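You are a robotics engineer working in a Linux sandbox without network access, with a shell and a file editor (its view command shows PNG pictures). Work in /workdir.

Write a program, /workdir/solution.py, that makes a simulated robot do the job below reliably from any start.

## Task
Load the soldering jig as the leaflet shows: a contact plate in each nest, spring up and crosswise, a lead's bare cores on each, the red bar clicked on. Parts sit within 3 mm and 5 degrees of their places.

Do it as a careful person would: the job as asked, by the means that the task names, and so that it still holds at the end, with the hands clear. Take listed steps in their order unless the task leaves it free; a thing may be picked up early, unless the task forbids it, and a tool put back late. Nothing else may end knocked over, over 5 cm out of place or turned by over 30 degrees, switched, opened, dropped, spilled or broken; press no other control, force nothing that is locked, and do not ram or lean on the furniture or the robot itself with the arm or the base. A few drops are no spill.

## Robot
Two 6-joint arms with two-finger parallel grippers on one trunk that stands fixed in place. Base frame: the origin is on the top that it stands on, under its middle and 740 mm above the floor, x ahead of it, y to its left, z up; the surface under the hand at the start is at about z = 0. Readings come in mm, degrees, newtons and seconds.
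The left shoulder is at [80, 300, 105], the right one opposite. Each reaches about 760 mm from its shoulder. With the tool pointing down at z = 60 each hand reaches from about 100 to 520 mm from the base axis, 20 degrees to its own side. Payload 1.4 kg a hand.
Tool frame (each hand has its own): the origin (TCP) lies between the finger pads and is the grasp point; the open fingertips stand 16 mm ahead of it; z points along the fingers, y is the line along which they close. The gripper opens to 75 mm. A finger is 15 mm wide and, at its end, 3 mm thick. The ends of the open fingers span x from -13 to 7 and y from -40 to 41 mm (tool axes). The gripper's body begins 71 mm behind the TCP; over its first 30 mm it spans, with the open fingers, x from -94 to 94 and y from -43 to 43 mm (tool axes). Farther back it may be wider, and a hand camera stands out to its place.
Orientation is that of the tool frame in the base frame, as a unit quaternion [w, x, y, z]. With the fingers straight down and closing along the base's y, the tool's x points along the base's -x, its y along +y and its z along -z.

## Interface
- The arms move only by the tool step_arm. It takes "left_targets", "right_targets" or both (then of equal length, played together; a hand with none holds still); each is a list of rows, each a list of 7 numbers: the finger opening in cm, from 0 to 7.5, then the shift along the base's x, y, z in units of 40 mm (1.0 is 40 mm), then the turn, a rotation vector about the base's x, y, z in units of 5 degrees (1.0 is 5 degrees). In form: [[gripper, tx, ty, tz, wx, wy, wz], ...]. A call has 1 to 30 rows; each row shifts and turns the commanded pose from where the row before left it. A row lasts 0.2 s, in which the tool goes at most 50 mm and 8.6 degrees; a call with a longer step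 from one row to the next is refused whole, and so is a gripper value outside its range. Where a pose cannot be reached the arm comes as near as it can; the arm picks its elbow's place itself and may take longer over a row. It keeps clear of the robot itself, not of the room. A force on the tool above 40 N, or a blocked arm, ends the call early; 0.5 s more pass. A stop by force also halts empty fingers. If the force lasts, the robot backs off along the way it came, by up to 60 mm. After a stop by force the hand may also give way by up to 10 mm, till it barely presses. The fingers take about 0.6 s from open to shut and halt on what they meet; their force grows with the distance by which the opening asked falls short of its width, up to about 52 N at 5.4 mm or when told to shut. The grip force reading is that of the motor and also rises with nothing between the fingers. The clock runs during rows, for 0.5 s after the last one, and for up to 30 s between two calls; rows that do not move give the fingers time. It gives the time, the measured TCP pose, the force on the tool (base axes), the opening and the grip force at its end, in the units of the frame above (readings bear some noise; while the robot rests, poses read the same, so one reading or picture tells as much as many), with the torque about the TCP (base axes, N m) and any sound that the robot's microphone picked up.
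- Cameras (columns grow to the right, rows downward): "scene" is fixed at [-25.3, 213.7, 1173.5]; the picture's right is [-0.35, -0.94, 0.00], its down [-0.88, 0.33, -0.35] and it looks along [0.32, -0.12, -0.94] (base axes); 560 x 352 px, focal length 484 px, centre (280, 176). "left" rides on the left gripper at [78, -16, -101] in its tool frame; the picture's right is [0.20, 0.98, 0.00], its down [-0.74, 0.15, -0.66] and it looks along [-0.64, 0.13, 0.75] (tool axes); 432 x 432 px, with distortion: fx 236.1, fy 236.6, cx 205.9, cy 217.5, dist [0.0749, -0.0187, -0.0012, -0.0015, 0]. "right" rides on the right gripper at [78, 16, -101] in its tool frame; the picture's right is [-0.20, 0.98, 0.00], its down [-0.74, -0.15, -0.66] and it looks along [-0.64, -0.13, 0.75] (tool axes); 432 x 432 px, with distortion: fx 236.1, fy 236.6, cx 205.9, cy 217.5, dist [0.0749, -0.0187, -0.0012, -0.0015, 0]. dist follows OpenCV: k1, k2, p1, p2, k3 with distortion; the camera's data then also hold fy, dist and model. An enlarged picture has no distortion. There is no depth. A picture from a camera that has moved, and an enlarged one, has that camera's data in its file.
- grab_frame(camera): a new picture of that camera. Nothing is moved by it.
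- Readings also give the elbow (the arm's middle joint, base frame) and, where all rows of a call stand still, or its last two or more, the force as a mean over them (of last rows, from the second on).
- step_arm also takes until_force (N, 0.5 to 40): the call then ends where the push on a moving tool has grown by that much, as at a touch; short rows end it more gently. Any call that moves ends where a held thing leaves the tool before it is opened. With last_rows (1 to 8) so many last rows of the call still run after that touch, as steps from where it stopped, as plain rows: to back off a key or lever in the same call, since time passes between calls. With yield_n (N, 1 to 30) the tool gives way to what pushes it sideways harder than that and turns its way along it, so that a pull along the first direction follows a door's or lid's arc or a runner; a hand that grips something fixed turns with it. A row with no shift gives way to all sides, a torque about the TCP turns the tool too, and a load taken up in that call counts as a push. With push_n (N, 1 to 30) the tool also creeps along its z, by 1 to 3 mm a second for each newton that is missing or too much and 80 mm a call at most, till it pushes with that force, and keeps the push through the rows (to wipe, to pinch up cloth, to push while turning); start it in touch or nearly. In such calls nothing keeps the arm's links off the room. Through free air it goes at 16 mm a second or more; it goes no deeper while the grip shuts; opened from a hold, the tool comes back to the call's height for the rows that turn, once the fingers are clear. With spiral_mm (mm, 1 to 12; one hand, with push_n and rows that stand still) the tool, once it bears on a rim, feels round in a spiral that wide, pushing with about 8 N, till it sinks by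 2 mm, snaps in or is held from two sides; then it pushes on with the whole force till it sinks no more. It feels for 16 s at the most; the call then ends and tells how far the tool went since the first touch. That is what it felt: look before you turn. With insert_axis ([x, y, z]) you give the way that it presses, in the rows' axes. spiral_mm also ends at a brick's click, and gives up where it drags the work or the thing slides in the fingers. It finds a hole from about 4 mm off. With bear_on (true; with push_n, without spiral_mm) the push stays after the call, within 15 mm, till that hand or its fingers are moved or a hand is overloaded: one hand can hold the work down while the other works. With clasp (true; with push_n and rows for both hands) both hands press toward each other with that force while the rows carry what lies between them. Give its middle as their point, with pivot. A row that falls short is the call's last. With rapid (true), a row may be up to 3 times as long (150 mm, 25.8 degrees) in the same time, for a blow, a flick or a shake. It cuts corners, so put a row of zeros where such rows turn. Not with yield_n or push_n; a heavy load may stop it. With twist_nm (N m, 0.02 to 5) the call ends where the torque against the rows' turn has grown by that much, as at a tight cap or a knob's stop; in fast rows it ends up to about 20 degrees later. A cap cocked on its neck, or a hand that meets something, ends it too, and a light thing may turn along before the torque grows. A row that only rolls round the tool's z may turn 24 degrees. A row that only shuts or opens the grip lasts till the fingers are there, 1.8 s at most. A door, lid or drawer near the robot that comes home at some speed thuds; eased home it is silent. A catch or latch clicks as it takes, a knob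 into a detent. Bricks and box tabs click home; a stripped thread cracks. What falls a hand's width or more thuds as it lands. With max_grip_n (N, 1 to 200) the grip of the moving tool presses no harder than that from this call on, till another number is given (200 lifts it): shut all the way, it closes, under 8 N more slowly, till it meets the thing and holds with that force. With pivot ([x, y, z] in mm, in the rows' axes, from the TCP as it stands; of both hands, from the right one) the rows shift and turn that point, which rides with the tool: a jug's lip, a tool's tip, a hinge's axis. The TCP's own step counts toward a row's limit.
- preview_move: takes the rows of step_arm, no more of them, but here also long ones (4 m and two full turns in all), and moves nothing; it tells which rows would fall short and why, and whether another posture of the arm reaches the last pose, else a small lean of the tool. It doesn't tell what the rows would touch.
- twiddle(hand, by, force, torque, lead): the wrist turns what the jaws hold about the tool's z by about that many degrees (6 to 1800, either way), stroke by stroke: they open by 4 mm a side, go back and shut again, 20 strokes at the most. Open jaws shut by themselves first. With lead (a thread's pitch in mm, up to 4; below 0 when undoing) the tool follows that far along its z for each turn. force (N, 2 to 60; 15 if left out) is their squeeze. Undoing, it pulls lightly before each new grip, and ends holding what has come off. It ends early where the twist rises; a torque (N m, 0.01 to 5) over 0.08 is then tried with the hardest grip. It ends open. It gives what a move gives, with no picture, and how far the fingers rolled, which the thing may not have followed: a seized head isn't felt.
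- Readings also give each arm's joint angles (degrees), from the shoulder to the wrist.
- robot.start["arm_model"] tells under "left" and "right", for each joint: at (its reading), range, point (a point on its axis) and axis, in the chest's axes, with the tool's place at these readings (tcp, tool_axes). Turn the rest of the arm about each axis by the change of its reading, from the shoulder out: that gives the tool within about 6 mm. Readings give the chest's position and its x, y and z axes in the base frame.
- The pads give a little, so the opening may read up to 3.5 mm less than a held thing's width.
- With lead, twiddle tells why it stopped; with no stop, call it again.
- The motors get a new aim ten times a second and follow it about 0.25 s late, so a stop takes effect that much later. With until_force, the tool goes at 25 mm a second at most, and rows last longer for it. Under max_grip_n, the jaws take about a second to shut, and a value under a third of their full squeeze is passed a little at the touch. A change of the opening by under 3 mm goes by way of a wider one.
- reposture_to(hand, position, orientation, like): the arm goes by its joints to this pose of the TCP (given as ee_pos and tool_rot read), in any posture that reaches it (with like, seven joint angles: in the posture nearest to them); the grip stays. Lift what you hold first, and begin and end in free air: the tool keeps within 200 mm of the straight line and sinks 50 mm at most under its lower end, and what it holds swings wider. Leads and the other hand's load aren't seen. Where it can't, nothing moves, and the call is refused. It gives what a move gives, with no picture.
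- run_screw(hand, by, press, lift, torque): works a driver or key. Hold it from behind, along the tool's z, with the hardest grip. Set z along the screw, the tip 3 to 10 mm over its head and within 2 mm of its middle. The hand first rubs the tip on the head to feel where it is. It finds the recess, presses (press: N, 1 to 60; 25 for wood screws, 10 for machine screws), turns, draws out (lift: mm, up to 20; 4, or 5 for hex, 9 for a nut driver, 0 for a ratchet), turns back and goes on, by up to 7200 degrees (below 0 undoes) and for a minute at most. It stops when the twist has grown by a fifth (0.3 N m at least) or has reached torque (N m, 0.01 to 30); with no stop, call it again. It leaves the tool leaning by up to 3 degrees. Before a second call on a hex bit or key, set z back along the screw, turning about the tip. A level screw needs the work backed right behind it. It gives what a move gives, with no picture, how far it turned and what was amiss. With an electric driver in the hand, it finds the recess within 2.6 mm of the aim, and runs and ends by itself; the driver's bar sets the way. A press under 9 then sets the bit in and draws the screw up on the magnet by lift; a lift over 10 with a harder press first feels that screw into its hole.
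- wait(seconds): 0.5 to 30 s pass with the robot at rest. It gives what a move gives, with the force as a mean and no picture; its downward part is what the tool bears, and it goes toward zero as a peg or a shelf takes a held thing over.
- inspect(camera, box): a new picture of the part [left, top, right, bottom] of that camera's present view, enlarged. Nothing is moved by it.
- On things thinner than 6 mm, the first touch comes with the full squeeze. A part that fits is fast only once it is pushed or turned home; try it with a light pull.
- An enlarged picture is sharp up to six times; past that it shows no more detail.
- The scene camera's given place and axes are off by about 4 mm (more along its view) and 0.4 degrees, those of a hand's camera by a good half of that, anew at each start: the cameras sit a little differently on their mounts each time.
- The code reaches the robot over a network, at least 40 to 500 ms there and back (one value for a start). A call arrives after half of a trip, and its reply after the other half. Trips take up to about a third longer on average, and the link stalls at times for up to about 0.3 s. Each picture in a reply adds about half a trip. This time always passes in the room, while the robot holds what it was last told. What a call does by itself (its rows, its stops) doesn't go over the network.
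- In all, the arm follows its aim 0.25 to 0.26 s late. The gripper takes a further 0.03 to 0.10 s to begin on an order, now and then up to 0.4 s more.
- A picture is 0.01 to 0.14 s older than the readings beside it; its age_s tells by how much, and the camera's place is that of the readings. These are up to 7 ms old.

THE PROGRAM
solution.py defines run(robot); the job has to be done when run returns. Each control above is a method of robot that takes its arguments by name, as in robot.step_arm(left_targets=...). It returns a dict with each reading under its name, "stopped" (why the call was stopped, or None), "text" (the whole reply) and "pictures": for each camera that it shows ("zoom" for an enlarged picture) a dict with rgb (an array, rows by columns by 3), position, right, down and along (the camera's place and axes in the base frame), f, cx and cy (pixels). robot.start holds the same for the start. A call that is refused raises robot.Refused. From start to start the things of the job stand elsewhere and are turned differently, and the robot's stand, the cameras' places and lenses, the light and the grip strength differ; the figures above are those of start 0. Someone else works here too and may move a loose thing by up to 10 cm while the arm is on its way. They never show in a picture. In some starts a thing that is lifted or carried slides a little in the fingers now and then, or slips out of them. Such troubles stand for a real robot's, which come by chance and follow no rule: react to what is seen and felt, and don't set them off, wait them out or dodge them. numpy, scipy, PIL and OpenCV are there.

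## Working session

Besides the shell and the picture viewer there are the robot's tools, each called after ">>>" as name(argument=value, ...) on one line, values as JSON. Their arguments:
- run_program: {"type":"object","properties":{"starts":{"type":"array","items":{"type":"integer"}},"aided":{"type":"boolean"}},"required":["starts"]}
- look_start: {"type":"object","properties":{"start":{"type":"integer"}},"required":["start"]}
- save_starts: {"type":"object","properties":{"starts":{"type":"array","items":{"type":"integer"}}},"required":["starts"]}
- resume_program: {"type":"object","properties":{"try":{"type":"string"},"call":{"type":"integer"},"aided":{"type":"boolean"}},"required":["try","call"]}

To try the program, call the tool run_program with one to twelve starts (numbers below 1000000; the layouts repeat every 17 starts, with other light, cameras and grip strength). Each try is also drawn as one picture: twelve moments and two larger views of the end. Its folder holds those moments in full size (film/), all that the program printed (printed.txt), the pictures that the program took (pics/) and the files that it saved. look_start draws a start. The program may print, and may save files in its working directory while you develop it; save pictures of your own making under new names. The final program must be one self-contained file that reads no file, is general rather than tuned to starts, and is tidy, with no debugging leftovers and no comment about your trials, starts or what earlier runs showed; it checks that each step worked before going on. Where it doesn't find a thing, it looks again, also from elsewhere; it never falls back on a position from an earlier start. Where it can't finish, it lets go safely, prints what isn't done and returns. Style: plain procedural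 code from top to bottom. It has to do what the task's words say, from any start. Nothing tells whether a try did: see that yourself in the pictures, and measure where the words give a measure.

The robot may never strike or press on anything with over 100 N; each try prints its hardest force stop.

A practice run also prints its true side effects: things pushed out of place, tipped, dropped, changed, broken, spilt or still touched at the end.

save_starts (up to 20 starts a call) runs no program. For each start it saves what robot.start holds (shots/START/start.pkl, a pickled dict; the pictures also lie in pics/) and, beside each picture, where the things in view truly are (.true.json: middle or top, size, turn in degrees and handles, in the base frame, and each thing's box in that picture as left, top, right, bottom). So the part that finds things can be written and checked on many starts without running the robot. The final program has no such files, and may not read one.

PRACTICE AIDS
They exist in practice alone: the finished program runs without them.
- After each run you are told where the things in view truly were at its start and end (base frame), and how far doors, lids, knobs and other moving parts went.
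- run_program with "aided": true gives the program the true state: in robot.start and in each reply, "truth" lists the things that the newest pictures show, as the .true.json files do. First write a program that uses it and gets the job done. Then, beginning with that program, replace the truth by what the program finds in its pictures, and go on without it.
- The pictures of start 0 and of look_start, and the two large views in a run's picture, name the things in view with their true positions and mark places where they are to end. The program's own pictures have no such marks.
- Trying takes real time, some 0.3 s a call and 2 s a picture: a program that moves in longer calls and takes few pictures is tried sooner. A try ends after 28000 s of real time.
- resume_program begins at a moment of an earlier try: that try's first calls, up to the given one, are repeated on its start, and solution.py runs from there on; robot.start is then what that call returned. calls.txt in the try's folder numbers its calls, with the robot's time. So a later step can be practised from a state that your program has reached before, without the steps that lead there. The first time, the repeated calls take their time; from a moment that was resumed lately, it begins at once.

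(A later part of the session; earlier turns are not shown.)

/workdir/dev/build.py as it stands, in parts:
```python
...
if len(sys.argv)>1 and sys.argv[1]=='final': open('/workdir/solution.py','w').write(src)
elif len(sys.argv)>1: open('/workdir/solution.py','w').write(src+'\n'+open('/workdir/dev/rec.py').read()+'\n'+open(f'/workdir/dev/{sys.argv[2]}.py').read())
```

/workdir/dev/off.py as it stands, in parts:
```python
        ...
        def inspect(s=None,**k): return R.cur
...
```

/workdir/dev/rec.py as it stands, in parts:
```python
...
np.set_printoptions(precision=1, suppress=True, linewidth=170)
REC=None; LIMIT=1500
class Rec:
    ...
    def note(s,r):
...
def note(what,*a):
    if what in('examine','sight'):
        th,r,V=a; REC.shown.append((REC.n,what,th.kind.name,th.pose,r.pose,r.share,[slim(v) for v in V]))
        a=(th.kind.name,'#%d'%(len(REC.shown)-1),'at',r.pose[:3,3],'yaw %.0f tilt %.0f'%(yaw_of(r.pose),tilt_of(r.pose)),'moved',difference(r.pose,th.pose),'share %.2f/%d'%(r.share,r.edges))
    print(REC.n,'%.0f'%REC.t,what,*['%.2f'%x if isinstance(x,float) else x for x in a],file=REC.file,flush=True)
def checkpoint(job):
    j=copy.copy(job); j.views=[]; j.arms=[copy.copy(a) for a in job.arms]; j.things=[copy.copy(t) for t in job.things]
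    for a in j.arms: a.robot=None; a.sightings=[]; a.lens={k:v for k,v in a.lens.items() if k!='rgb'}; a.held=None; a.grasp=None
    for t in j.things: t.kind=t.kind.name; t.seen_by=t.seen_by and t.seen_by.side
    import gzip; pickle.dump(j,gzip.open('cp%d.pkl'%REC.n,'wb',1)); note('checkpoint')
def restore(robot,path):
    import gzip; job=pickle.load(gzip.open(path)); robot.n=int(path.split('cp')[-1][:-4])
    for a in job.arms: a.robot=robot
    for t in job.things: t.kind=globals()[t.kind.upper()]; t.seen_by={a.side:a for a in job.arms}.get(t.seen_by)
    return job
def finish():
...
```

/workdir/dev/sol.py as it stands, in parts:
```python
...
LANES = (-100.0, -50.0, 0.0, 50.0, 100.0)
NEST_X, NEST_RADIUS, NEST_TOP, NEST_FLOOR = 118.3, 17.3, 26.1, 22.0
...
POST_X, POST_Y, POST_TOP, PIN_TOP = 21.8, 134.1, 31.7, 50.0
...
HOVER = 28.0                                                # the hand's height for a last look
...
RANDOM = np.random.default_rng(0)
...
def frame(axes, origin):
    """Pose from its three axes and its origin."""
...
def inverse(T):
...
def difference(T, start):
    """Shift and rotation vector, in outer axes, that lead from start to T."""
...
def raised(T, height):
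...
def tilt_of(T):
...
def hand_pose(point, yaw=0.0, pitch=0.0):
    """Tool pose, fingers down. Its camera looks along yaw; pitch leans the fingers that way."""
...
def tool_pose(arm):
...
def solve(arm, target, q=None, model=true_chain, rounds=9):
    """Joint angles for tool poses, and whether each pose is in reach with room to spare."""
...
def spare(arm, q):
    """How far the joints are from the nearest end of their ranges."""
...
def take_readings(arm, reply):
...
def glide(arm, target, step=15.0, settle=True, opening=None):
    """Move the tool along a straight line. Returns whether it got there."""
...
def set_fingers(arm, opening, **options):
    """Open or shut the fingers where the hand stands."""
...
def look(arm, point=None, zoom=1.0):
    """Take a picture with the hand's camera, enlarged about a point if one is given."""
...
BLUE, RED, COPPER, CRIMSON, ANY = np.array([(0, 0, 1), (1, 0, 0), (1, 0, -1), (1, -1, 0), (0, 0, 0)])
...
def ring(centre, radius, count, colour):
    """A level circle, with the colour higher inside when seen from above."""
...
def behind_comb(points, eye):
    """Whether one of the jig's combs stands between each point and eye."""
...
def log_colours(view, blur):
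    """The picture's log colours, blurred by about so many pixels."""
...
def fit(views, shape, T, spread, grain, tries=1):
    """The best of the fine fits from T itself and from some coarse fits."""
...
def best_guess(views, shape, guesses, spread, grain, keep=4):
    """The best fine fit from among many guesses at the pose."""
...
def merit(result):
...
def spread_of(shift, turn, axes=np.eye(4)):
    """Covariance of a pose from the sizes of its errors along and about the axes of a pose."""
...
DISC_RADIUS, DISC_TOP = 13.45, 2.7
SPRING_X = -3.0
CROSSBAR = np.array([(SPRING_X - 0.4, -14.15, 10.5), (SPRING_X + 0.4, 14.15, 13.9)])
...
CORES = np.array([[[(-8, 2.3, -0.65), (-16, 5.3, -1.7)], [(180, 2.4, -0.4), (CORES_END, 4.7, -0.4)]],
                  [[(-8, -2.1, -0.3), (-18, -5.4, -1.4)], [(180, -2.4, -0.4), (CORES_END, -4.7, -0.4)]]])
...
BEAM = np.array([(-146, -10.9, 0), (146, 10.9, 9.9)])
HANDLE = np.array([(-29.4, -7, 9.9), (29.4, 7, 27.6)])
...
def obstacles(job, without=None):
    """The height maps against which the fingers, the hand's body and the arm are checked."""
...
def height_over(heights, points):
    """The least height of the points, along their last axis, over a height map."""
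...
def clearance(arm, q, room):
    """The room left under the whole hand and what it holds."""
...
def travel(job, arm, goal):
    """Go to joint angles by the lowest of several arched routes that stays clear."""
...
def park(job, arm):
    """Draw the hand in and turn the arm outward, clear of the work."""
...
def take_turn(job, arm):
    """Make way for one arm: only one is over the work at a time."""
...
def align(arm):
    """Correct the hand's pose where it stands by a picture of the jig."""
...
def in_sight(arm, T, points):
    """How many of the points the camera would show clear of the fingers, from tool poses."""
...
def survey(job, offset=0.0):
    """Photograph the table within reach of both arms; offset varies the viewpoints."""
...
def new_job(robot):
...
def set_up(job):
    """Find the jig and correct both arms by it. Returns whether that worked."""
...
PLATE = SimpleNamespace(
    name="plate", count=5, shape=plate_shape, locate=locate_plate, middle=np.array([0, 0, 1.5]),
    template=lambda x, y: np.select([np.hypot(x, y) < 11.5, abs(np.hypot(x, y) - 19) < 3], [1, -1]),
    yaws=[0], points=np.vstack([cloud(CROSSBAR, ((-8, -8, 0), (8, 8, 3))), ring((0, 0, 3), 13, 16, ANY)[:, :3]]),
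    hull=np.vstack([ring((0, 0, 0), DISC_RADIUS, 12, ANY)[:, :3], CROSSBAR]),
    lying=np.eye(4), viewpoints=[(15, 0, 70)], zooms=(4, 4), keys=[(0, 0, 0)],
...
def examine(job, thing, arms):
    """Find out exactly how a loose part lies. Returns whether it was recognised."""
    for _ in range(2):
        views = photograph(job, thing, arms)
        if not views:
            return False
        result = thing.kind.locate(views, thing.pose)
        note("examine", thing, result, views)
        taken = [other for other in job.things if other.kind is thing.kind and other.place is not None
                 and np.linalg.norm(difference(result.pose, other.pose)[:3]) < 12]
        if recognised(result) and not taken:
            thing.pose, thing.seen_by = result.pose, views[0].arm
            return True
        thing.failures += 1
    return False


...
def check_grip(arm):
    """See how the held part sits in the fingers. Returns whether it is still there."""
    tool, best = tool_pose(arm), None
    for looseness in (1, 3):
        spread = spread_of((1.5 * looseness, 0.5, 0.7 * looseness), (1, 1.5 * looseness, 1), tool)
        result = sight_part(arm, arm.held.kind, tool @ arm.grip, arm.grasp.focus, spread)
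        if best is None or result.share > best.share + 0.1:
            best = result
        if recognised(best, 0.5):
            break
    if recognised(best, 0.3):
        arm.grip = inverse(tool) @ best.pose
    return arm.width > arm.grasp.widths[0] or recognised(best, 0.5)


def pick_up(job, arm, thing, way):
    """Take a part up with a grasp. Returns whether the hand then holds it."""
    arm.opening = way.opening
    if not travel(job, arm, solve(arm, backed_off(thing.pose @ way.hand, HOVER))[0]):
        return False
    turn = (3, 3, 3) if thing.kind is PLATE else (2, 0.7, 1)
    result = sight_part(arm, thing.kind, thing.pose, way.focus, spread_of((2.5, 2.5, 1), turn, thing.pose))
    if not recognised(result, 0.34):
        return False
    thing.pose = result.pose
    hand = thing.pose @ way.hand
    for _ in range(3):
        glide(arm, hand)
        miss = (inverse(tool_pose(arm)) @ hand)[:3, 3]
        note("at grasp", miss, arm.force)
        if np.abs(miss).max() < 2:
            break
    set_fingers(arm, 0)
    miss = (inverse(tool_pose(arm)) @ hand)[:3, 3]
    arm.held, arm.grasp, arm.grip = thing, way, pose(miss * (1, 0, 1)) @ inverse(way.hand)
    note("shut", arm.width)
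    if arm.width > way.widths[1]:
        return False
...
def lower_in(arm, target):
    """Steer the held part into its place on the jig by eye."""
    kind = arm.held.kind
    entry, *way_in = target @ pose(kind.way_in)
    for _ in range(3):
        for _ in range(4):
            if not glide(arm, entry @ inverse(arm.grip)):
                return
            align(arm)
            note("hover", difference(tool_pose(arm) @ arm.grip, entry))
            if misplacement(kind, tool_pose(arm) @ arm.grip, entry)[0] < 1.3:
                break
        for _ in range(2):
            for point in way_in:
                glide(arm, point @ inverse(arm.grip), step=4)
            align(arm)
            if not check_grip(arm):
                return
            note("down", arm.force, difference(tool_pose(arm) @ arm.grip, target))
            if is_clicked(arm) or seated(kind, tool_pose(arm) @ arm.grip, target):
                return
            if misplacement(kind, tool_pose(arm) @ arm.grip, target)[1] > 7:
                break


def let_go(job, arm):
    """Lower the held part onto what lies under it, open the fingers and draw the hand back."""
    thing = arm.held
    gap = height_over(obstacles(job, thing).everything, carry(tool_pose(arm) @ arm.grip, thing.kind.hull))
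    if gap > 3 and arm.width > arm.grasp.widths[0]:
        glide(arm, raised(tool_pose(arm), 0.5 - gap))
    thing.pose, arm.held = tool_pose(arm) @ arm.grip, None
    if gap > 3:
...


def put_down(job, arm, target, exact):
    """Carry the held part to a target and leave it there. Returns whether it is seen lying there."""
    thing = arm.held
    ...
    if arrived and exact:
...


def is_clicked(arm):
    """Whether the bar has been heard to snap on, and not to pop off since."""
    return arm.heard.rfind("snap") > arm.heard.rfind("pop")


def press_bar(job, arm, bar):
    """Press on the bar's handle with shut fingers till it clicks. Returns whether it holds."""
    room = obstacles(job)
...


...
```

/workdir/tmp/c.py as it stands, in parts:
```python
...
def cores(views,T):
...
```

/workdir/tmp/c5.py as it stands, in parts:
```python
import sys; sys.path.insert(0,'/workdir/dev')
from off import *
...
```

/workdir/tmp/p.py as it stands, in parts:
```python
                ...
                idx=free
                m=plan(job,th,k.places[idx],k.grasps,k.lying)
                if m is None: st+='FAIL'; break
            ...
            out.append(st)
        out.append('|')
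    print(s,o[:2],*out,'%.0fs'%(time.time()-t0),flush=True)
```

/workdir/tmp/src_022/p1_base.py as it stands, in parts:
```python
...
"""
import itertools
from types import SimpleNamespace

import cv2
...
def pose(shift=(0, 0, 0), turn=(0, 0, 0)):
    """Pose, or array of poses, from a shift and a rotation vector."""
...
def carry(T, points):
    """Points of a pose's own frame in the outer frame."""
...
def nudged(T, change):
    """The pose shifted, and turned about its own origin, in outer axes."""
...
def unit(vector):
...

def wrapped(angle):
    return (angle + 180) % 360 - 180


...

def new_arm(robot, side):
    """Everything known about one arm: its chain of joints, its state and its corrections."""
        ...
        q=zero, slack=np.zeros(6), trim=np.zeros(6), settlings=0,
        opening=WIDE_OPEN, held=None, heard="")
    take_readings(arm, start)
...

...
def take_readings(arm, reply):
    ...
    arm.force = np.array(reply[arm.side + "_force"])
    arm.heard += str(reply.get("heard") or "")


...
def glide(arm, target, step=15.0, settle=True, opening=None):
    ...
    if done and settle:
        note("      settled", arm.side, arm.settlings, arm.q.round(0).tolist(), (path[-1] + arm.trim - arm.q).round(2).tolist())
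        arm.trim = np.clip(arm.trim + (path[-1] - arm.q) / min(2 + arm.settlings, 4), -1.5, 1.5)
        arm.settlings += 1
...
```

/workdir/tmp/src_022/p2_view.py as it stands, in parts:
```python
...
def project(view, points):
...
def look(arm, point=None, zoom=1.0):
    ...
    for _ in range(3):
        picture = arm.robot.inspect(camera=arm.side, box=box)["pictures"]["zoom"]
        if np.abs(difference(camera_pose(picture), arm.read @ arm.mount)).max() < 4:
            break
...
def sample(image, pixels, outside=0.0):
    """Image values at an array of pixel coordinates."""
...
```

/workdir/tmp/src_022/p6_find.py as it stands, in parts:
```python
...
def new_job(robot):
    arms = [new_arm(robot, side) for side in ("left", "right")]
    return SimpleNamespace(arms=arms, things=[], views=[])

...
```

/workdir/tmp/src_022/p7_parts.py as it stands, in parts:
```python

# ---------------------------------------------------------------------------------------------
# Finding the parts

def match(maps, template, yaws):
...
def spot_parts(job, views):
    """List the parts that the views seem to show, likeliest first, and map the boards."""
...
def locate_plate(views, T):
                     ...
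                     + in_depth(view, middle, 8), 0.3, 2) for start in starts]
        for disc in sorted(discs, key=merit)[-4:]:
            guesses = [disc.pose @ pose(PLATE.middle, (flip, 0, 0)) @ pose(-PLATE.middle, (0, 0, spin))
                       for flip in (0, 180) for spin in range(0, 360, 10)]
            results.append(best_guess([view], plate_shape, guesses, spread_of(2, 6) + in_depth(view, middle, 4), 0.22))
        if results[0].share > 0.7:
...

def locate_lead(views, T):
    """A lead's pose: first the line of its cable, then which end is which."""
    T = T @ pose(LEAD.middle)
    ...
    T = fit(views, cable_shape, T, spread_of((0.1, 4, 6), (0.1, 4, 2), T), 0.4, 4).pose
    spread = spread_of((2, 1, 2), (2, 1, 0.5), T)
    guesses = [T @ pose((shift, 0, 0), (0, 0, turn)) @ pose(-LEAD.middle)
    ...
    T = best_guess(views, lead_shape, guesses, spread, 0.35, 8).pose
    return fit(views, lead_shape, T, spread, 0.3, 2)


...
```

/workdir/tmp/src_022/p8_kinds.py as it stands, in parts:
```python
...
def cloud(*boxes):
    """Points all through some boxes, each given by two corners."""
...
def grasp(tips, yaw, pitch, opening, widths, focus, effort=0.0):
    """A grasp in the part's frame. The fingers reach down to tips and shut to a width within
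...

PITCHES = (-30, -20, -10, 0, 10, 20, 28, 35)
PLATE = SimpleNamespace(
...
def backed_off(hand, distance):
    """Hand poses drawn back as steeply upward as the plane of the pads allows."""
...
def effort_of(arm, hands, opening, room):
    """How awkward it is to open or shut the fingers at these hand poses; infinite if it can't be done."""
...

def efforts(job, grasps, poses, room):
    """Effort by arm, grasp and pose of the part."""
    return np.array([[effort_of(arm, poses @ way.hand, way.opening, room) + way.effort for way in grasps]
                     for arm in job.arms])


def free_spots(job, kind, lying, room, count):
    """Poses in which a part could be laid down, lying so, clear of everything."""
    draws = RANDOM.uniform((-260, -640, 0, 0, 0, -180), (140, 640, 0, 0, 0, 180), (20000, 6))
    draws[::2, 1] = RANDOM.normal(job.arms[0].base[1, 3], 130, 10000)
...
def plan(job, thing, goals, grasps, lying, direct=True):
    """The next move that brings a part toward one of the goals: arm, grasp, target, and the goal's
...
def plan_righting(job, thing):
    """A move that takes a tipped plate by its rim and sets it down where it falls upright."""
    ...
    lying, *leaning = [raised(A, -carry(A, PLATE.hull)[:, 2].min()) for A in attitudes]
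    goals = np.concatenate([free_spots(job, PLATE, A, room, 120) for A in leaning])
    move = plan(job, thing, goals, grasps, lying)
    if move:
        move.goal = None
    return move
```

```bash
cd /workdir && cat > dev/ed.py <<'E'
def sub(p,*pairs):
    s=open(p).read()
    for a,b in pairs:
        assert s.count(a)==1,(p,a,s.count(a)); s=s.replace(a,b)
    open(p,'w').write(s)
E
python3 - <<'E'
import sys; sys.path.insert(0,'dev')
from ed import sub
sub('src/p1_base.py',
 ('''def wrapped(angle):''','''def roll_of(T):
    return np.degrees(np.arctan2(T[..., 2, 1], T[..., 2, 2]))


def rolled(T, angle):
    """The pose turned about its own x axis."""
    return T @ pose(turn=np.multiply.outer(angle, (1, 0, 0)))


def wrapped(angle):'''),
 ('def new_arm(robot, side):','def new_arm(robot, side, sounds):'),
 ('held=None, heard="")','held=None, sounds=sounds)'),
 ('''    arm.heard += str(reply.get("heard") or "")
''','''    listen(arm, reply)


def listen(arm, reply):
    arm.sounds += re.findall("snap|pop", str(reply.get("heard")))
'''),
 ('import itertools\n','import itertools\nimport re\n'),
 ('/ min(2 + arm.settlings, 4)','/ min(1.5 + arm.settlings, 4)'),
 ('''        note("      settled", arm.side, arm.settlings, arm.q.round(0).tolist(), (path[-1] + arm.trim - arm.q).round(2).tolist())
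''',''))
sub('src/p2_view.py',
 ('''        picture = arm.robot.inspect(camera=arm.side, box=box)["pictures"]["zoom"]
''','''        reply = arm.robot.inspect(camera=arm.side, box=box)
        listen(arm, reply)
        picture = reply["pictures"]["zoom"]
'''))
sub('src/p6_find.py',
 ('''    arms = [new_arm(robot, side) for side in ("left", "right")]
    return SimpleNamespace(arms=arms, things=[], views=[])''','''    sounds = []
    arms = [new_arm(robot, side, sounds) for side in ("left", "right")]
    return SimpleNamespace(arms=arms, things=[], views=[], sounds=sounds)'''))
sub('src/p7_parts.py',
 ('''        for disc in sorted(discs, key=merit)[-4:]:
            guesses = [disc.pose @ pose(PLATE.middle, (flip, 0, 0)) @ pose(-PLATE.middle, (0, 0, spin))
                       for flip in (0, 180) for spin in range(0, 360, 10)]
''','''        for disc, turn in itertools.product(sorted(discs, key=merit)[-3:], (0, 180)):
            centred = disc.pose @ pose(PLATE.middle)
            centred = nudged(centred, np.r_[0, 0, 0, turn * unit(centred[:3, 3] - view.pose[:3, 3])])
            guesses = [rolled(centred, flip) @ pose(-PLATE.middle, (0, 0, spin))
                       for flip in (0, 180) for spin in range(0, 360, 10)]
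'''),
 ('''def locate_lead(views, T):
    """A lead's pose: first the line of its cable, then which end is which."""''',
 '''def core_contrast(views, T):
    """How much redder the views are along a lead's red core than along its green one."""
    points = carry(T, np.linspace(CORES[..., 0, :], CORES[..., 1, :], 7, axis=2).reshape(2, -1, 3))
    contrasts = []
    for view in views:
        pixels = project(view, points)
        red, green = sample(log_colours(view, 1), pixels) @ CRIMSON
        seen = (sample(view.free, pixels) > 0.99) & ~behind_comb(points, view.pose[:3, 3])
        contrasts += list((red - green)[seen.all(0)])
    return sum(contrasts) / max(len(contrasts), 8)


def locate_lead(views, T):
    """A lead's pose: first the line of its cable, then which end is which, then its roll.
    A dark line counts for little unless it ends in coloured cores."""'''),
 ('''    return fit(views, lead_shape, T, spread, 0.3, 2)
''','''    result = fit(views, lead_shape, T, spread, 0.3, 2)
    if core_contrast(views, result.pose) < 0.4:
        T = max(rolled(result.pose, np.arange(0, 360, 30)), key=lambda T: core_contrast(views, T))
        result = fit(views, lead_shape, T, spread, 0.3, 2)
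    result.share *= np.clip(0.4 + core_contrast(views, result.pose), 0.5, 1.4)
    return result
'''))
E
(python3 tmp/c5.py lead 022_start34 022_start40 022_start49 022_start44 022_start41 > tmp/o1 2>&1 &); sleep 3; python3 tmp/c5.py plate 022_start44 022_start40 022_start47 022_start38 022_start41; sleep 15; cat tmp/o1
```

```text
44 0:0.67>0.64 t0 | 7:0.40>0.40 t33 d4/3 | 14:0.37>0.41 t21 d5/180 | 15:0.34>0.53 t23 d4/180 | 16:0.43>0.44 t31 | 21:0.68>0.69 t1 | 27:0.60>0.59 t1 | 33:0.58>0.55 t22 3.7s
40 0:0.63>0.60 t1 | 6:0.55>0.53 t25 | 12:0.57>0.55 t0 | 19:0.50>0.51 t147 | 30:0.53>0.51 t1 | 43:0.26>0.23 t91 | 44:0.16>0.24 t93 d4/148 | 45:0.59>0.54 t1 3.5s
47 0:0.59>0.58 t0 | 1:0.62>0.58 t0 | 8:0.25>0.39 t29 d6/179 | 9:0.59>0.55 t28 | 13:0.57>0.53 t31 | 20:0.66>0.63 t0 | 27:0.54>0.51 t27 | 34:0.67>0.63 t1 | 42:0.62>0.61 t0 | 49:0.16>0.18 t58 d12/154 | 50:0.16>0.20 t77 d1/168 | 51:0.53>0.50 t0 | 52:0.65>0.63 t0 | 54:0.63>0.65 t0 | 71:0.58>0.56 t1 | 72:0.64>0.60 t0 5.2s
38 0:0.61>0.61 t0 | 1:0.60>0.61 t1 | 7:0.45>0.45 t2 | 21:0.67>0.64 t0 | 28:0.55>0.58 t0 | 34:0.55>0.50 t86 | 39:0.69>0.67 t1 | 40:0.62>0.61 t0 4.7s
41 0:0.67>0.68 t0 | 1:0.65>0.66 t1 | 8:0.62>0.61 t1 | 15:0.69>0.69 t0 | 21:0.53>0.49 t35 | 28:0.70>0.66 t0 | 40:0.57>0.53 t6 3.8s
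34 46:0.43>0.52 c0.94 r1 d3/1 | 47:0.27>0.38 c0.85 r-0 | 48:0.26>0.34 c0.79 r-1 | 49:0.27>0.12 c0.07 r120 d2/120 | 50:0.27>0.14 c0.06 r120 d2/120 | 51:0.41>0.53 c0.99 r-0 | 52:0.28>0.14 c0.07 r120 d1/120 | 54:0.27>0.41 c0.87 r0 | 56:0.43>0.54 c1.07 r1 | 72:0.42>0.44 c0.77 r-0 | 78:0.42>0.39 c0.63 r0 | 85:0.46>0.56 c0.90 r1 | 92:0.24>0.14 c0.24 r-30 d2/30 | 93:0.24>0.15 c0.21 r-31 d8/31 1.6s
40 57:0.37>0.40 c0.83 r1 d6/3 | 58:0.27>0.40 c0.92 r0 d4/1 | 59:0.24>0.13 c0.16 r-0 d4/0 | 60:0.26>0.14 c0.16 r0 | 61:0.37>0.42 c0.85 r-0 d8/0 | 63:0.25>0.14 c0.17 r0 d5/1 1.7s
49 45:0.32>0.17 c0.14 r30 d0/30 | 46:0.33>0.18 c0.16 r30 d1/30 | 47:0.64>0.75 c0.85 r3 | 54:0.61>0.80 c0.94 r2 | 62:0.68>0.86 c1.01 r2 | 68:0.61>0.76 c0.89 r4 | 74:0.68>0.87 c1.02 r-0 | 87:0.46>0.28 c0.23 r-89 d0/89 | 89:0.46>0.62 c1.02 r0 | 106:0.46>0.64 c1.00 r1 1.4s
44 45:0.40>0.37 c0.58 r1 | 46:0.28>0.15 c0.10 r-30 d39/30 | 47:0.28>0.16 c0.10 r-30 d35/30 | 48:0.56>0.70 c1.04 r-0 | 55:0.60>0.74 c0.79 r-0 | 61:0.57>0.69 c0.87 r2 | 78:0.59>0.65 c0.72 r-1 | 84:0.58>0.61 c0.75 r-0 | 98:0.45>0.53 c0.79 r-1 | 99:0.51>0.64 c1.10 r1 | 100:0.41>0.52 c0.89 r1 1.3s
41 53:0.34>0.19 c0.15 r-0 d7/0 | 54:0.33>0.18 c0.14 r30 d1/30 | 55:0.51>0.60 c0.77 r3 | 61:0.59>0.68 c0.86 r2 | 67:0.56>0.65 c0.83 r2 | 73:0.60>0.72 c0.87 r1 | 79:0.63>0.78 c0.91 r0 2.6s
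```

```bash
cd /workdir && python3 - <<'E'
import sys; sys.path.insert(0,'dev')
from ed import sub
sub('src/p7_parts.py',('np.clip(0.4 + core_contrast(views, result.pose), 0.5, 1.4)','np.clip(0.5 + 1.2 * core_contrast(views, result.pose), 0.5, 1.6)'))
s=open('src/p8_kinds.py').read()
a=s.index('PITCHES = '); b=s.index('\n\n# ------',a)
s=s[:a]+'''def shot(focus, viewpoints, zoom, yaws=range(0, 360, 15), pitches=(-15, 0, 15, 30)):
    """How to photograph a part: a picture for each viewpoint, where focus then is in the tool frame."""
    return SimpleNamespace(focus=np.array(focus, float), viewpoints=np.array(viewpoints, float), zoom=zoom,
                           hands=np.array([hand_pose((0, 0, 0), *way) for way in itertools.product(yaws, pitches)]))


# Of a kind: points fill it, hull are its lowest points, lying is its pose on a table, search and
# check are the shots of it loose and placed, way_in leads it to a place in the jig's axes, and
# limits are the least and the most by which it may differ from that place.
PITCHES = (-30, -20, -10, 0, 10, 20, 28, 35)
PLATE = SimpleNamespace(
    name="plate", count=5, shape=plate_shape, locate=locate_plate, middle=np.array([0, 0, 1.5]),
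    template=lambda x, y: np.select([np.hypot(x, y) < 11.5, abs(np.hypot(x, y) - 19) < 3], [1, -1]),
    yaws=[0], points=np.vstack([cloud(CROSSBAR, ((-8, -8, 0), (8, 8, 3))), ring((0, 0, 3), 13, 16, ANY)[:, :3]]),
    hull=np.vstack([ring((0, 0, 0), DISC_RADIUS, 12, ANY)[:, :3], CROSSBAR]),
    lying=np.eye(4), zoom=4, keys=[(0, 0, 0)],
    search=shot((0, 0, 1.5), [(15, 0, 70)], 4), check=shot((0, 0, 1.5), [(15, 0, 70)], 4),
    grasps=[grasp((SPRING_X, 0, 5.8), yaw, pitch, opening, (0.3, 3), (0, 0, 5), effort)
            for yaw in (-90, 90) for pitch in PITCHES for opening, effort in ((12, 0), (7, 2))],
    places=pose([(NEST_X, lane, NEST_FLOOR) for lane in LANES], (0, 0, 180)),
    way_in=[(0, 0, 8), (0, 0, -2.5)],
    limits=[(-2.8, -2.8, -3, -1.6, -1.6, -3), (2.8, 2.8, 2.7, 1.6, 1.6, 3)])
LEAD = SimpleNamespace(
    name="lead", count=5, shape=lead_shape, locate=locate_lead, middle=np.array([82.0, 0, 0]),
    template=lambda x, y: (x < 86) * np.select([y < 2.5, abs(y - 9) < 2], [1, -1]), yaws=range(0, 180, 3),
    points=cloud(((-38, -10, 0), (-16, 10, 2)), ((-16, -4, 0), (4, 4, 5)), ((4, -2, 0), (208, 2, 3))),
    hull=np.array([(-38, -11, -2), (-38, 11, -2), (0, 0, -6.5), (208, -5, -1), (208, 5, -1)]
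                  + [(x, 0, -3) for x in range(10, 200, 10)]),
    lying=pose((0, 0, 6.5), (0, 1.2, 0)), zoom=2, keys=[(0, 0, 0), (136, 0, 0)],
    search=shot((82, 0, 0), [(-15, 0, 110), (45, 0, 110)], 1),
    check=shot((0, 0, 0), [(8, 0, 62)], 3.5, (-105, -90, -75, 75, 90, 105), (15, 25)),
    grasps=[grasp((x, 0, -5.3), yaw, pitch, opening, (3.5, 7.5), (focus, 0, 0), effort)
            for x, yaw, focus, opening, effort in ((56, 0, 16, 16, 0), (46, 0, 10, 16, 0.5), (65, 0, 20, 12, 2.5),
                                                   (112, 180, 150, 16, 2), (100, 180, 140, 12, 4))
            for pitch in PITCHES],
    places=pose([(-92.8, lane, 27.5) for lane in LANES]),
    way_in=[(-1.7, 0, 13), (-1.7, 0, 5.5), (3, 0, 5), (2.5, 0, -2)],
    limits=[(-0.7, -2.5, -3, -4, -2, -1.5), (4, 2.5, 3, 4, 2, 1.5)])
BAR = SimpleNamespace(
    name="bar", count=1, shape=bar_shape, locate=locate_bar, middle=np.array([0, 0, 12.0]),
    template=lambda x, y: np.select([(x < 146) & (y < 10), (x < 156) & (y < 22)], [1, -1]),
    yaws=range(0, 180, 3), points=cloud(BEAM, HANDLE),
    hull=np.array([(x, y, 0) for x in np.linspace(-146, 146, 30) for y in (-11, 11)]),
    lying=np.eye(4), zoom=2, keys=[(-POST_Y, 0, 0), (POST_Y, 0, 0)],
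    search=shot((0, 0, 12), [(-15, 0, 120), (45, 0, 120)], 1),
    grasps=[grasp((0, 0, 12.5), yaw, pitch, 28, (11, 19), (focus, 0, 15), abs(pitch) / 15)
            for yaw, focus in ((0, -40), (180, 40)) for pitch in PITCHES],
    places=pose((POST_X, 0, POST_TOP), [(0, 0, -90), (0, 0, 90)]),
    way_in=[(0, 0, 23), (0, -3, 16), (0, 3, 14), (0, 0, 8), (0, 0, -1)],
    limits=[(-3, -5, -4, -2, -4, -2), (3, 5, 4, 2, 4, 2)])
'''+s[b:]
open('src/p8_kinds.py','w').write(s)
sub('src/p8_kinds.py',
('''def efforts(job, grasps, poses, room):
    """Effort by arm, grasp and pose of the part."""
    return np.array([[effort_of(arm, poses @ way.hand, way.opening, room) + way.effort for way in grasps]
                     for arm in job.arms])
''','''def efforts(job, grasps, poses, room):
    """Effort by arm, grasp and pose of the part. It counts if a comb hides the part on the way to it."""
    def effort(arm, way):
        eyes = (backed_off(poses @ way.hand, HOVER) @ arm.camera)[:, None, :3, 3]
        hidden = behind_comb(carry(poses, way.focus + ring((0, 0, -2), 10, 8, ANY)[:, :3]), eyes).mean(1)
        return effort_of(arm, poses @ way.hand, way.opening, room) + way.effort + 12 * hidden

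    return np.array([[effort(arm, way) for way in grasps] for arm in job.arms])
'''),
('''    goals = np.concatenate([free_spots(job, PLATE, A, room, 120) for A in leaning])
    move = plan(job, thing, goals, grasps, lying)
    if move:
        move.goal = None
    return move
''','''    goals = np.concatenate([free_spots(job, PLATE, A, room, 200) for A in leaning])
    shoulders = np.array([carry(arm.base, arm.points[:1]) for arm in job.arms])
    handy = (abs(np.linalg.norm(goals[:, :3, 3] - shoulders, axis=-1) - 320) < 90).any(0)
    move = plan(job, thing, goals[handy], grasps, lying)
    if move:
        move.goal = None
    return move


def plan_move(job, thing, places, direct):
    """The next move for a part. A lead that has rolled is taken from straight above and turned
    back, in several moves if that is farther than the hand can lean."""
    kind, grasps = thing.kind, thing.kind.grasps
    if kind is LEAD:
        roll = roll_of(thing.pose)
        grasps = [SimpleNamespace(**{**vars(way), "hand": pose(turn=(-roll, 0, 0)) @ way.hand}) for way in grasps]
        for turn in (35, 20, 0):
            left = roll - np.clip(roll, -turn, turn)
            move = plan(job, thing, rolled(places, left), grasps, rolled(kind.lying, roll), direct)
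            if move or abs(roll) < 5:
                return move
        return None
    move = plan(job, thing, places, grasps, kind.lying, direct)
    return plan_righting(job, thing) if kind is PLATE and (not move or tilt_of(thing.pose) > 50) else move
'''))
E
cat > src/p9_handle.py <<'E'


# ---------------------------------------------------------------------------------------------
# Looking at a part

def viewing_postures(job, arm, thing, way):
    """The handiest joint angles from which an arm takes a shot of a part, and their cost."""
    focus, points = carry(thing.pose, [way.focus])[0], carry(thing.pose, thing.kind.hull)
    points = points[np.linalg.norm(points - focus, axis=1) < 160 / way.zoom]
    middle = way.viewpoints.mean(0)
    hands = pose(focus + np.outer(way.viewpoints[:, 0] - middle[0], thing.pose[:3, 1]))
    hands = hands[:, None] @ way.hands @ pose(-middle)
    q, usable = solve(arm, hands)
    hidden = (1 - in_sight(arm, hands, points) / len(points)
              + behind_comb(points, (hands @ arm.camera)[..., None, :3, 3]).mean(-1))
    cost = (30 * hidden + np.abs((q - arm.q) * (1, 1, 1, 1, 1, 0.4)).max(-1) / 40 + 10 / spare(arm, q).clip(1)
            + (55 - q[..., 2]).clip(0) / 8 + (180 - tilt_of(hands)) / 15
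            + RANDOM.uniform(0, 1 + 2 * thing.failures, len(q[0])))
    cost = np.where(usable & (clearance(arm, q, obstacles(job)) > 20), cost, np.inf).max(0)
    return q[:, cost.argmin()], cost.min()


def photograph(job, thing, way, arms):
    """A shot of a part by the handiest of some arms; no pictures if they can't get there."""
    (postures, cost), arm = min(((viewing_postures(job, arm, thing, way), arm) for arm in arms),
                                key=lambda option: option[0][1])
    if np.isinf(cost):
        return []
    take_turn(job, arm)
    views, arm.opening = [], 12
    for q in postures:
        travel(job, arm, q)
        if thing.place is not None:
            align(arm)
        views.append(look(arm, carry(thing.pose, [way.focus])[0], way.zoom))
    return views


def recognised(result, share=0.36):
    return result.edges >= 24 and result.share > share


def examine(job, thing, arms):
    """Find out exactly how a loose part lies. Returns whether it was recognised."""
    for _ in range(2):
        views = photograph(job, thing, thing.kind.search, arms)
        if not views:
            return False
        result = thing.kind.locate(views, thing.pose)
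        note("examine", thing, result, views)
        taken = [other for other in job.things if other.kind is thing.kind and other.place is not None
                 and np.linalg.norm(difference(result.pose, other.pose)[:3]) < 12]
        if recognised(result) and not taken:
            thing.pose, thing.seen_by = result.pose, views[0].arm
            return True
        thing.failures += 1
    return False


def sight_part(arm, kind, T, focus, spread):
    """Fit a part that is expected at T in an enlarged picture of the point focus. The search is
    widened beyond the spread till the part fits well."""
    view, best = look(arm, carry(T, [focus])[0], kind.zoom), None
    lever = np.eye(6)
    lever[:3, 3:] = -np.radians(np.cross(np.eye(3), T[:3, :3] @ focus)).T
    for looseness in (1, 2, 4):
        result = fit([view], kind.shape, T, looseness ** 2 * lever @ spread @ lever.T, 0.25, 1 + looseness)
        if best is None or merit(result) > 1.2 * merit(best) + 0.1:
            best = result
        if recognised(best, 0.5):
            break
    note("sight", SimpleNamespace(kind=kind, pose=T), best, [view])
    return best


def seated(kind, T, target):
    change = difference(T, target)
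    return np.all((change > kind.limits[0]) & (change < kind.limits[1]))


def confirm(job, thing):
    """Look closely at a placed part. One that is not seated counts as loose again."""
    kind, target, arm = thing.kind, thing.kind.places[thing.place], None
    for _ in range(2):
        views = photograph(job, thing, kind.check, [thing.seen_by]) or photograph(job, thing, kind.check, job.arms)
        if views:
            start, spread = target, spread_of(1.5, 1.5)
            if kind is LEAD:
                spread = spread_of((1.5, 1, 1), (8, 0.5, 0.3))
                start = fit(views, kind.shape, target, spread, 0.25, 2).pose
                start = best_guess(views, kind.shape, rolled(start, np.arange(0, 360, 12)), spread, 0.25).pose
            result = fit(views, kind.shape, start, spread, 0.25, 2)
            note("confirm", SimpleNamespace(kind=kind, pose=target), result, views)
            if recognised(result, 0.3):
                thing.pose, arm = result.pose, views[0].arm
                if seated(kind, result.pose, target):
                    return True
        thing.failures += 1
    thing.place, thing.seen_by = None, arm
    return False


# ---------------------------------------------------------------------------------------------
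# Handling a part

def check_grip(arm):
    """See how the held part sits in the fingers. Returns whether it is still there."""
    tool = tool_pose(arm)
    result = sight_part(arm, arm.held.kind, tool @ arm.grip, arm.grasp.focus,
                        spread_of((1.8, 0.4, 0.9), (1, 2, 0.7), tool))
    if recognised(result, 0.3):
        arm.grip = inverse(tool) @ result.pose
    return arm.width > arm.grasp.widths[0] or recognised(result, 0.5)


def pick_up(job, arm, thing, way):
    """Take a part up with a grasp. Returns whether the hand then holds it."""
    arm.opening = way.opening
    if not travel(job, arm, solve(arm, backed_off(thing.pose @ way.hand, HOVER))[0]):
        return False
    turn = (3, 3, 3) if thing.kind is PLATE else (1, 0.7, 1)
    result = sight_part(arm, thing.kind, thing.pose, way.focus, spread_of((2.5, 2.5, 1), turn, thing.pose))
    if not recognised(result, 0.34):
        return False
    thing.pose = result.pose
    hand = thing.pose @ way.hand
    for _ in range(3):
        glide(arm, hand)
        miss = (inverse(tool_pose(arm)) @ hand)[:3, 3]
        note("at grasp", miss, arm.force)
        if np.all(np.abs(miss) < (2, 1.2, 2)):
            break
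    if np.abs(miss).max() > 4.5:
        glide(arm, backed_off(tool_pose(arm), HOVER), settle=False)
        return False
    set_fingers(arm, 0)
    miss = (inverse(tool_pose(arm)) @ hand)[:3, 3]
    arm.held, arm.grasp, arm.grip = thing, way, pose(miss * (1, 0, 1)) @ inverse(way.hand)
    note("shut", arm.width)
    if arm.width > way.widths[1]:
        return False
    glide(arm, raised(tool_pose(arm), HOVER), settle=False)
    note("lifted", arm.width, arm.force)
    return check_grip(arm)


def held_pose(arm):
    return tool_pose(arm) @ arm.grip


def lower_in(arm, target):
    """Steer the held part into its place on the jig by eye."""
    kind = arm.held.kind
    entry, *way_in = pose(kind.way_in) @ target
    for _ in range(3):
        for _ in range(4):
            if not glide(arm, entry @ inverse(arm.grip)):
                return
            align(arm)
            note("hover", difference(held_pose(arm), entry))
            if np.linalg.norm((carry(held_pose(arm), kind.keys) - carry(entry, kind.keys))[:, :2], axis=1).max() < 1.3:
                break
        for _ in range(2):
            for point in way_in:
                glide(arm, point @ inverse(arm.grip), step=4)
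                if is_clicked(arm.sounds):
                    return
            align(arm)
            if not check_grip(arm):
                return
            note("down", arm.force, difference(held_pose(arm), target))
            if seated(kind, held_pose(arm), target):
                return
            if held_pose(arm)[2, 3] > target[2, 3] + 7:
                break
        entry, *way_in = pose(kind.way_in + RANDOM.uniform(-1.5, 1.5, 3) * (1, 1, 0)) @ target


def let_go(job, arm):
    """Lower the held part onto what lies under it, open the fingers and draw the hand back."""
    thing = arm.held
    gap = height_over(obstacles(job, thing).everything, carry(held_pose(arm), thing.kind.hull))
    if gap > 3 and arm.width > 0.6 * arm.grasp.widths[0]:
        glide(arm, raised(tool_pose(arm), 0.5 - gap))
    thing.pose, arm.held = held_pose(arm), None
    if gap > 3:
        thing.pose = raised(thing.pose, -height_over(job.fixed, carry(thing.pose, thing.kind.hull)))
    set_fingers(arm, max(arm.grasp.opening, arm.width + 6))
    glide(arm, backed_off(tool_pose(arm), HOVER), settle=False)


def put_down(job, arm, target, exact):
    """Carry the held part to a target and leave it there. Returns whether it is seen lying there."""
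    thing = arm.held
    arrived = travel(job, arm, solve(arm, raised(target, HOVER + 6) @ inverse(arm.grip))[0])
    if arrived and exact:
        align(arm)
    if arrived and check_grip(arm):
        if exact:
            lower_in(arm, target)
        else:
            glide(arm, raised(target, 0.5) @ inverse(arm.grip))
    let_go(job, arm)
    if exact:
        align(arm)
    result = sight_part(arm, thing.kind, thing.pose, arm.grasp.focus, spread_of((1.5, 1.5, 1), 1.5, thing.pose))
    if recognised(result, 0.33):
        thing.pose = result.pose
    note("left", difference(thing.pose, target))
    return recognised(result, 0.33)


def is_clicked(sounds):
    """Whether the bar has been heard to snap on, and not to pop off since."""
    return sounds[-1:] == ["snap"]


def press_bar(job, arm):
    """Press on the bar's handle with shut fingers till it clicks."""
    top = (POST_X, 0, POST_TOP + HANDLE[1, 2])
    hands = np.array([grasp(top, yaw, pitch, 0, None, None).hand
                      for pitch in (0, 10, 20, 30) for yaw in range(0, 360, 30)])
    hand = hands[np.argmin(effort_of(arm, hands, 0, obstacles(job)) + (180 - tilt_of(hands)) / 10)]
    arm.opening = 0
    if travel(job, arm, solve(arm, raised(hand, HOVER))[0]):
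        align(arm)
        glide(arm, raised(hand, 6))
        for depth in range(0, 24, 3):
            if is_clicked(job.sounds) or not glide(arm, raised(hand, -depth), settle=False):
                break
            note("press", depth, tool_pose(arm)[:3, 3], arm.force)
        glide(arm, raised(hand, HOVER), settle=False)
E
cat > src/pa_main.py <<'E'


# ---------------------------------------------------------------------------------------------
# The job

def parts_of(job, kind, placed):
    return [thing for thing in job.things if thing.kind is kind and (thing.place is not None) == placed]


def empty_places(job, kind):
    taken = [thing.place for thing in parts_of(job, kind, True)]
    return [place for place in range(len(kind.places)) if place not in taken]


def bring(job, thing, direct):
    """Move a part, in several moves if need be, to an empty place; if not direct, only out of the
    way. Returns whether that worked."""
    kind, empty = thing.kind, empty_places(job, thing.kind)
    for _ in range(8):
        checkpoint(job)
        move = plan_move(job, thing, kind.places[empty], direct)
        if move is None:
            return False
        note("plan", thing.kind.name, move.arm.side, move.goal, move.effort, move.target[:3, 3], "tilt %.0f" % tilt_of(move.target), difference(move.grasp.hand, pose(turn=(0, 180, 0))), move.grasp.opening)
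        arm, exact = move.arm, move.goal is not None
        if thing.seen_by is not arm and not examine(job, thing, [arm]):
            return False
        take_turn(job, arm)
        job.sounds.clear()
        seen = pick_up(job, arm, thing, move.grasp) and put_down(job, arm, move.target, exact)
        if arm.held:
            let_go(job, arm)
        if exact and (job.sounds or seen and np.linalg.norm(thing.pose[:3, 3] - move.target[:3, 3]) < 6):
            thing.place = empty[move.goal]
            if kind is BAR or confirm(job, thing):
                return True
            seen = thing.seen_by is not None
        elif seen and not direct:
            return True
        thing.failures += exact or not seen
        if not seen and not examine(job, thing, [arm]):
            return False
    return False


def in_the_way(job, kind):
    """The parts that lie where one of some kind is still to go: those of other kinds, if any."""
    wanted = KDTree(carry(kind.places[empty_places(job, kind)], kind.points).reshape(-1, 3)[:, :2])
    later = KINDS[KINDS.index(kind) + 1:]
    things = [thing for thing in job.things if (thing.place is None or thing.kind in later)
              and wanted.query(carry(thing.pose, thing.kind.points)[:, :2])[0].min() < 6]
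    return [thing for thing in things if thing.kind is not kind] or things


def load(job, kind):
    """Bring all parts of one kind to their places. Returns whether that worked."""
    surveys, lost = 0, False
    for _ in range(50):
        placed, loose = parts_of(job, kind, True), parts_of(job, kind, False)
        if len(placed) == kind.count:
            return True
        if not loose or lost and len(placed + loose) < kind.count:
            if surveys == 5:
                return False
            spot_parts(job, survey(job, RANDOM.uniform(-1, 1)))
            surveys, lost = surveys + 1, False
            continue
        blocking = in_the_way(job, kind)
        thing = max(blocking or loose, key=lambda thing: thing.score + (bool(blocking) and not thing.seen_by))
        thing.place = None
        if not (bring(job, thing, thing.kind is kind and len(blocking) < 2) if thing.seen_by
                else examine(job, thing, job.arms)):
            job.things, lost = [other for other in job.things if other is not thing], True
    return False


def load_jig(job):
    """Load the jig, going back wherever a step has not held. Returns what is not done, or None."""
    for _ in range(5):
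        for kind in (PLATE, LEAD):
            if not load(job, kind):
                return f"not every {kind.name} is in its place, and the bar is not on"
        note("LOADED")
        checkpoint(job)
        if not all([confirm(job, thing) for thing in parts_of(job, PLATE, True) + parts_of(job, LEAD, True)]):
            continue
        if not load(job, BAR):
            return "the bar is not on"
        bar = parts_of(job, BAR, True)[0]
        if not job.sounds:
            press_bar(job, bar.seen_by)
        take_readings(bar.seen_by, bar.seen_by.robot.wait(seconds=2))
        note("CLICKED", job.sounds)
        if is_clicked(job.sounds):
            return None
        # A lead whose grommet rides on the rail lifts the bar. It is the one farthest back.
        bar.place = min(parts_of(job, LEAD, True), key=lambda lead: lead.pose[0, 3]).place = None
    return "the bar has not clicked on"


def run(robot):
    job = new_job(robot)
    try:
        if not set_up(job):
            print("Not done: the jig was not found, so nothing is loaded.")
            return
        spot_parts(job, survey(job) + job.views)
        undone = load_jig(job)
    except robot.Refused as refusal:
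        undone = f"the jig is not fully loaded, as a move was refused ({refusal})"
    for arm in job.arms:
        if arm.held:
            let_go(job, arm)
        park(job, arm)
    print(f"Not done: {undone}." if undone else "The jig is loaded and the bar has clicked on.")
E
python3 - <<'E'
import sys; sys.path.insert(0,'/workdir/dev')
from ed import sub
sub('/workdir/src/p8_kinds.py',('''    limits=[(-3, -5, -4, -2, -4, -2), (3, 5, 4, 2, 4, 2)])
''','''    limits=[(-3, -5, -4, -2, -4, -2), (3, 5, 4, 2, 4, 2)])
KINDS = [PLATE, LEAD, BAR]
'''))
E
grep -n "heard" -r runs/022_start38/log.txt | head; grep -n '  !' runs/022_start38/log.txt | cut -c1-200 | head; cat runs/022_start38/calls.txt | tail -3
```

```text
446:648 907    ! None ['heard: snap'] snap
448:649 908    ! None ['heard: pop'] pop
446:648 907    ! None ['heard: snap'] snap
448:649 908    ! None ['heard: pop'] pop
648 906.7 s step_arm
649 907.7 s step_arm
650 910.1 s step_arm
```

```bash
cd /workdir && python3 - <<'E'
import sys; sys.path.insert(0,'/workdir/dev')
from ed import sub
sub('src/pa_main.py',('''        if not job.sounds:
            press_bar''','''        if not is_clicked(job.sounds):
            press_bar'''),
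 ('''        if not all([confirm(job, thing) for thing in parts_of(job, PLATE, True) + parts_of(job, LEAD, True)]):''',
  '''        if not all([confirm(job, thing, 1.4) for thing in parts_of(job, PLATE, True) + parts_of(job, LEAD, True)]):'''))
sub('src/p9_handle.py',
 ('''def seated(kind, T, target):
    change = difference(T, target)
''','''def seated(kind, T, target, leeway=1.0):
    change = difference(T, target) / leeway
'''),
 ('def confirm(job, thing):','def confirm(job, thing, leeway=1.0):'),
 ('if seated(kind, result.pose, target):','if seated(kind, result.pose, target, leeway):'),
 ('(1, 2, 0.7), tool))','(0.4, 2, 0.5), tool))'),
 ('''    turn = (3, 3, 3) if thing.kind is PLATE else (1, 0.7, 1)
    result = sight_part(arm, thing.kind, thing.pose, way.focus, spread_of((2.5, 2.5, 1), turn, thing.pose))
''','''    spread = spread_of((2.5, 2.5, 1), thing.kind.sway, thing.pose)
    result = sight_part(arm, thing.kind, thing.pose, way.focus, spread)
'''),
 ('''    result = sight_part(arm, thing.kind, thing.pose, arm.grasp.focus, spread_of((1.5, 1.5, 1), 1.5, thing.pose))
''','''    spread = spread_of((1.5, 1.5, 1), thing.kind.sway, thing.pose)
    result = sight_part(arm, thing.kind, thing.pose, arm.grasp.focus, spread)
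'''))
sub('src/p8_kinds.py',
 ('lying=np.eye(4), zoom=4,','lying=np.eye(4), sway=(3, 3, 3), zoom=4,'),
 ('(0, 1.2, 0)), zoom=2,','(0, 1.2, 0)), sway=(0.2, 0.8, 1), zoom=2,'),
 ('lying=np.eye(4), zoom=2,','lying=np.eye(4), sway=(1, 0.7, 1), zoom=2,'))
sub('src/p7_parts.py',('spread_of((2, 1, 2), (2, 1, 0.5), T)','spread_of((2, 1, 2), (0.4, 1, 0.5), T)'))
sub('dev/rec.py',("if what in('examine','sight'):","if what in('examine','sight','confirm'):"),
 ("'share %.2f/%d'%(r.share,r.edges))\n","'share %.2f/%d'%(r.share,r.edges))\n        if what=='confirm' or th.kind is not PLATE: a+=(true_of(th.kind,r.pose,V[0].arm),)\n"),
 ("def checkpoint(job):",'''def true_of(kind,T,arm):
    L=[t for t in REC.reply.get('truth') or [] if {'plate':'contact','lead':'stripped','bar':'clamp bar'}[kind.name] in t['name']]
    if not L: return ''
    c=carry(inverse(arm.base)@T,[{'plate':(0,0,7),'lead':(81.3,0,0),'bar':(0,0,14)}[kind.name]])[0]
    t=min(L,key=lambda t:np.linalg.norm(c-t['centre'])); return 'TRUE %s y%s t%s'%(t['centre'],t['yaw'],t['tilt'])
def checkpoint(job):'''),
 ("LIMIT=1500","LIMIT=1900"),
 ("    for a in job.arms: a.robot=robot\n","    for a in job.arms: a.robot=robot; a.sounds=job.sounds\n"))
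E
cat > dev/t_job.py <<'E'
_run=run
def run(robot):
    robot=Rec(robot)
    try:
        if robot.t>1:
            job=restore(robot,open('/workdir/tmp/resume.txt').read().strip()); print(load_jig(job))
            for a in job.arms: park(job,a)
        else: _run(robot)
    except Exception: note(traceback.format_exc()); print(traceback.format_exc())
    finish()
E
cat > dev/t_roll.py <<'E'
_run=run
def run(robot):
    robot=Rec(robot)
    if np.abs(np.subtract(pickle.load(open('/workdir/shots/3/start.pkl','rb'))['left_ee_pos'],robot.start['left_ee_pos'])).max()<.3:
        print('roll experiment'); LEAD.places=rolled(LEAD.places,np.array([8,-16,25,-35,35])); LEAD.limits=[(-.7,-4,-4,-90,-4,-4),(4,4,4,90,4,4)]
    try: _run(robot)
    except Exception: note(traceback.format_exc()); print(traceback.format_exc())
    finish()
E
python3 - <<'E'
import sys; sys.path.insert(0,'/workdir/dev')
from ed import sub
sub('/workdir/tmp/p.py',("m=plan(job,th,k.places[idx],k.grasps,k.lying)","m=plan_move(job,th,k.places[idx],True)"),
("        out.append('|')\n","        out.append('|')\n        if k is not BAR: out.append(str([round(float(min(viewing_postures(job,a,th,k.check)[1] for a in job.arms))) if th.pose[2,3]>21.9 else -1 for th in L]))\n"))
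E
(python3 tmp/p.py 0 1 2 3 4 5 6 7 8 > tmp/o1 2>&1 &) ; sleep 3; python3 tmp/p.py 9 10 11 12 13 14 15 16; sleep 20; cat tmp/o1
```

```text
9 [377. 250.] L3>0 L2>2 L3>1 L2>4 | [2, 2, 2, 2] L6>3 L4>4 L18L2>2 L3>1 L18L3>0 | [3, 3, 3, 3, 2] L7>0 | 39s
10 (327, 0) FAIL R1>0 R2>1 R8L2>4 L7>3 | [-1, 2, 3, 2, 2] L2>4 L3>3 L4>2 L8>1 L17>0 | [3, 3, 3, 3, 3] R3>0 | 41s
11 [327.  50.] R8L1>4 R10L2>3 R2>0 | [2, 2, 3] L2>4 L3>3 L3>2 L2>1 | [3, 3, 3, 3] R4>0 | 49s
12 [377. 250.] L2>4 L2>2 L7>0 L2>3 L2>1 | [2, 2, 2, 2, 2] L5>3 L5>2 L4>4 L14L3>1 | [3, 3, 3, 3] L2>0 | 38s
13 [377. 150.] R8L1>4 L2>3 R10L2>2 | [3, 3, 3] L2>4 L3>3 L3>2 L3>1 L4>0 | [3, 3, 4, 3, 3] R12>1 | 39s
14 [377. 250.] L2>2 L2>4 L2>3 L2>1 L2>0 | [3, 3, 3, 3, 4] L11>0 L7>3 L6>4 L6>2 L5>1 | [4, 3, 3, 3, 3] R7L1>0 | 27s
15 [327. 200.] L1>3 L3>2 R9L1>4 L1>1 | [2, 2, 2, 2] L5>4 L3>3 L3>2 L3>1 L9>0 | [3, 3, 3, 3, 3] R7L1>0 | 36s
16 (327, -50) R4>0 R1>1 R3>2 R5>3 | [2, 2, 3, 3] L2>4 L4>3 L6>2 L7>1 R14R2>0 | [3, 3, 3, 3, 3] R1>1 | 30s
0 (377, 0) L2>4 R3>0 R5>1 L5>3 R6>2 | [3, 3, 3, 3, 3] L2>4 L5>3 R13R2>0 R9>1 L4>2 | [2, 3, 3, 3, 3] R4>1 | 38s
1 [377. 150.] L2>4 L2>3 L2>2 L2>1 L4>0 | [3, 3, 3, 4, 4] L5>4 L4>3 L3>2 L13L2>1 L3>0 | [3, 3, 4, 3, 3] R9L1>0 | 36s
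2 [327.  50.] R3>0 L1>4 R3>1 L4>2 R7>3 | [2, 2, 3, 2, 2] L12L2>4 L3>3 L3>2 L4>1 L8>0 | [3, 3, 3, 3, 3] R4>1 | 45s
3 [377. 250.] L3>0 L7>4 L2>2 L2>3 L2>1 | [4, 3, 3, 3, 3] L6>3 L14L2>4 L3>2 L3>1 L3>0 | [3, 3, 3, 3, 4] R7L1>0 | 45s
4 [377. 250.] L2>2 L5>4 L2>3 L2>1 R8L2>0 | [2, 2, 2, 2, 2] L6>3 L2>2 L3>4 L3>1 | [3, 3, 3, 3] R7L1>0 | 28s
5 [377. 250.] L2>4 L2>3 L2>2 L2>1 L3>0 | [2, 2, 2, 2, 2] L14L2>3 L6>2 L7>4 L3>1 L3>0 | [3, 3, 3, 3, 3] L5>0 | 32s
6 [ 327. -100.] R1>0 R1>1 R3>2 R2>3 | [3, 3, 4, 3] L4>4 R2>0 L13L4>3 L8>2 | [3, 4, 3, 3] R1>1 | 32s
7 [327. 200.] L2>2 L2>4 L1>3 L1>1 | [2, 2, 2, 2] L2>4 L3>3 L3>2 L3>1 | [3, 3, 3, 3] R7L1>0 | 23s
8 [377. 250.] L2>2 R8L1>4 | [2, 2] L6>3 L3>4 L3>2 L3>1 L5>0 | [3, 3, 3, 3, 3] L11>0 | 21s
```

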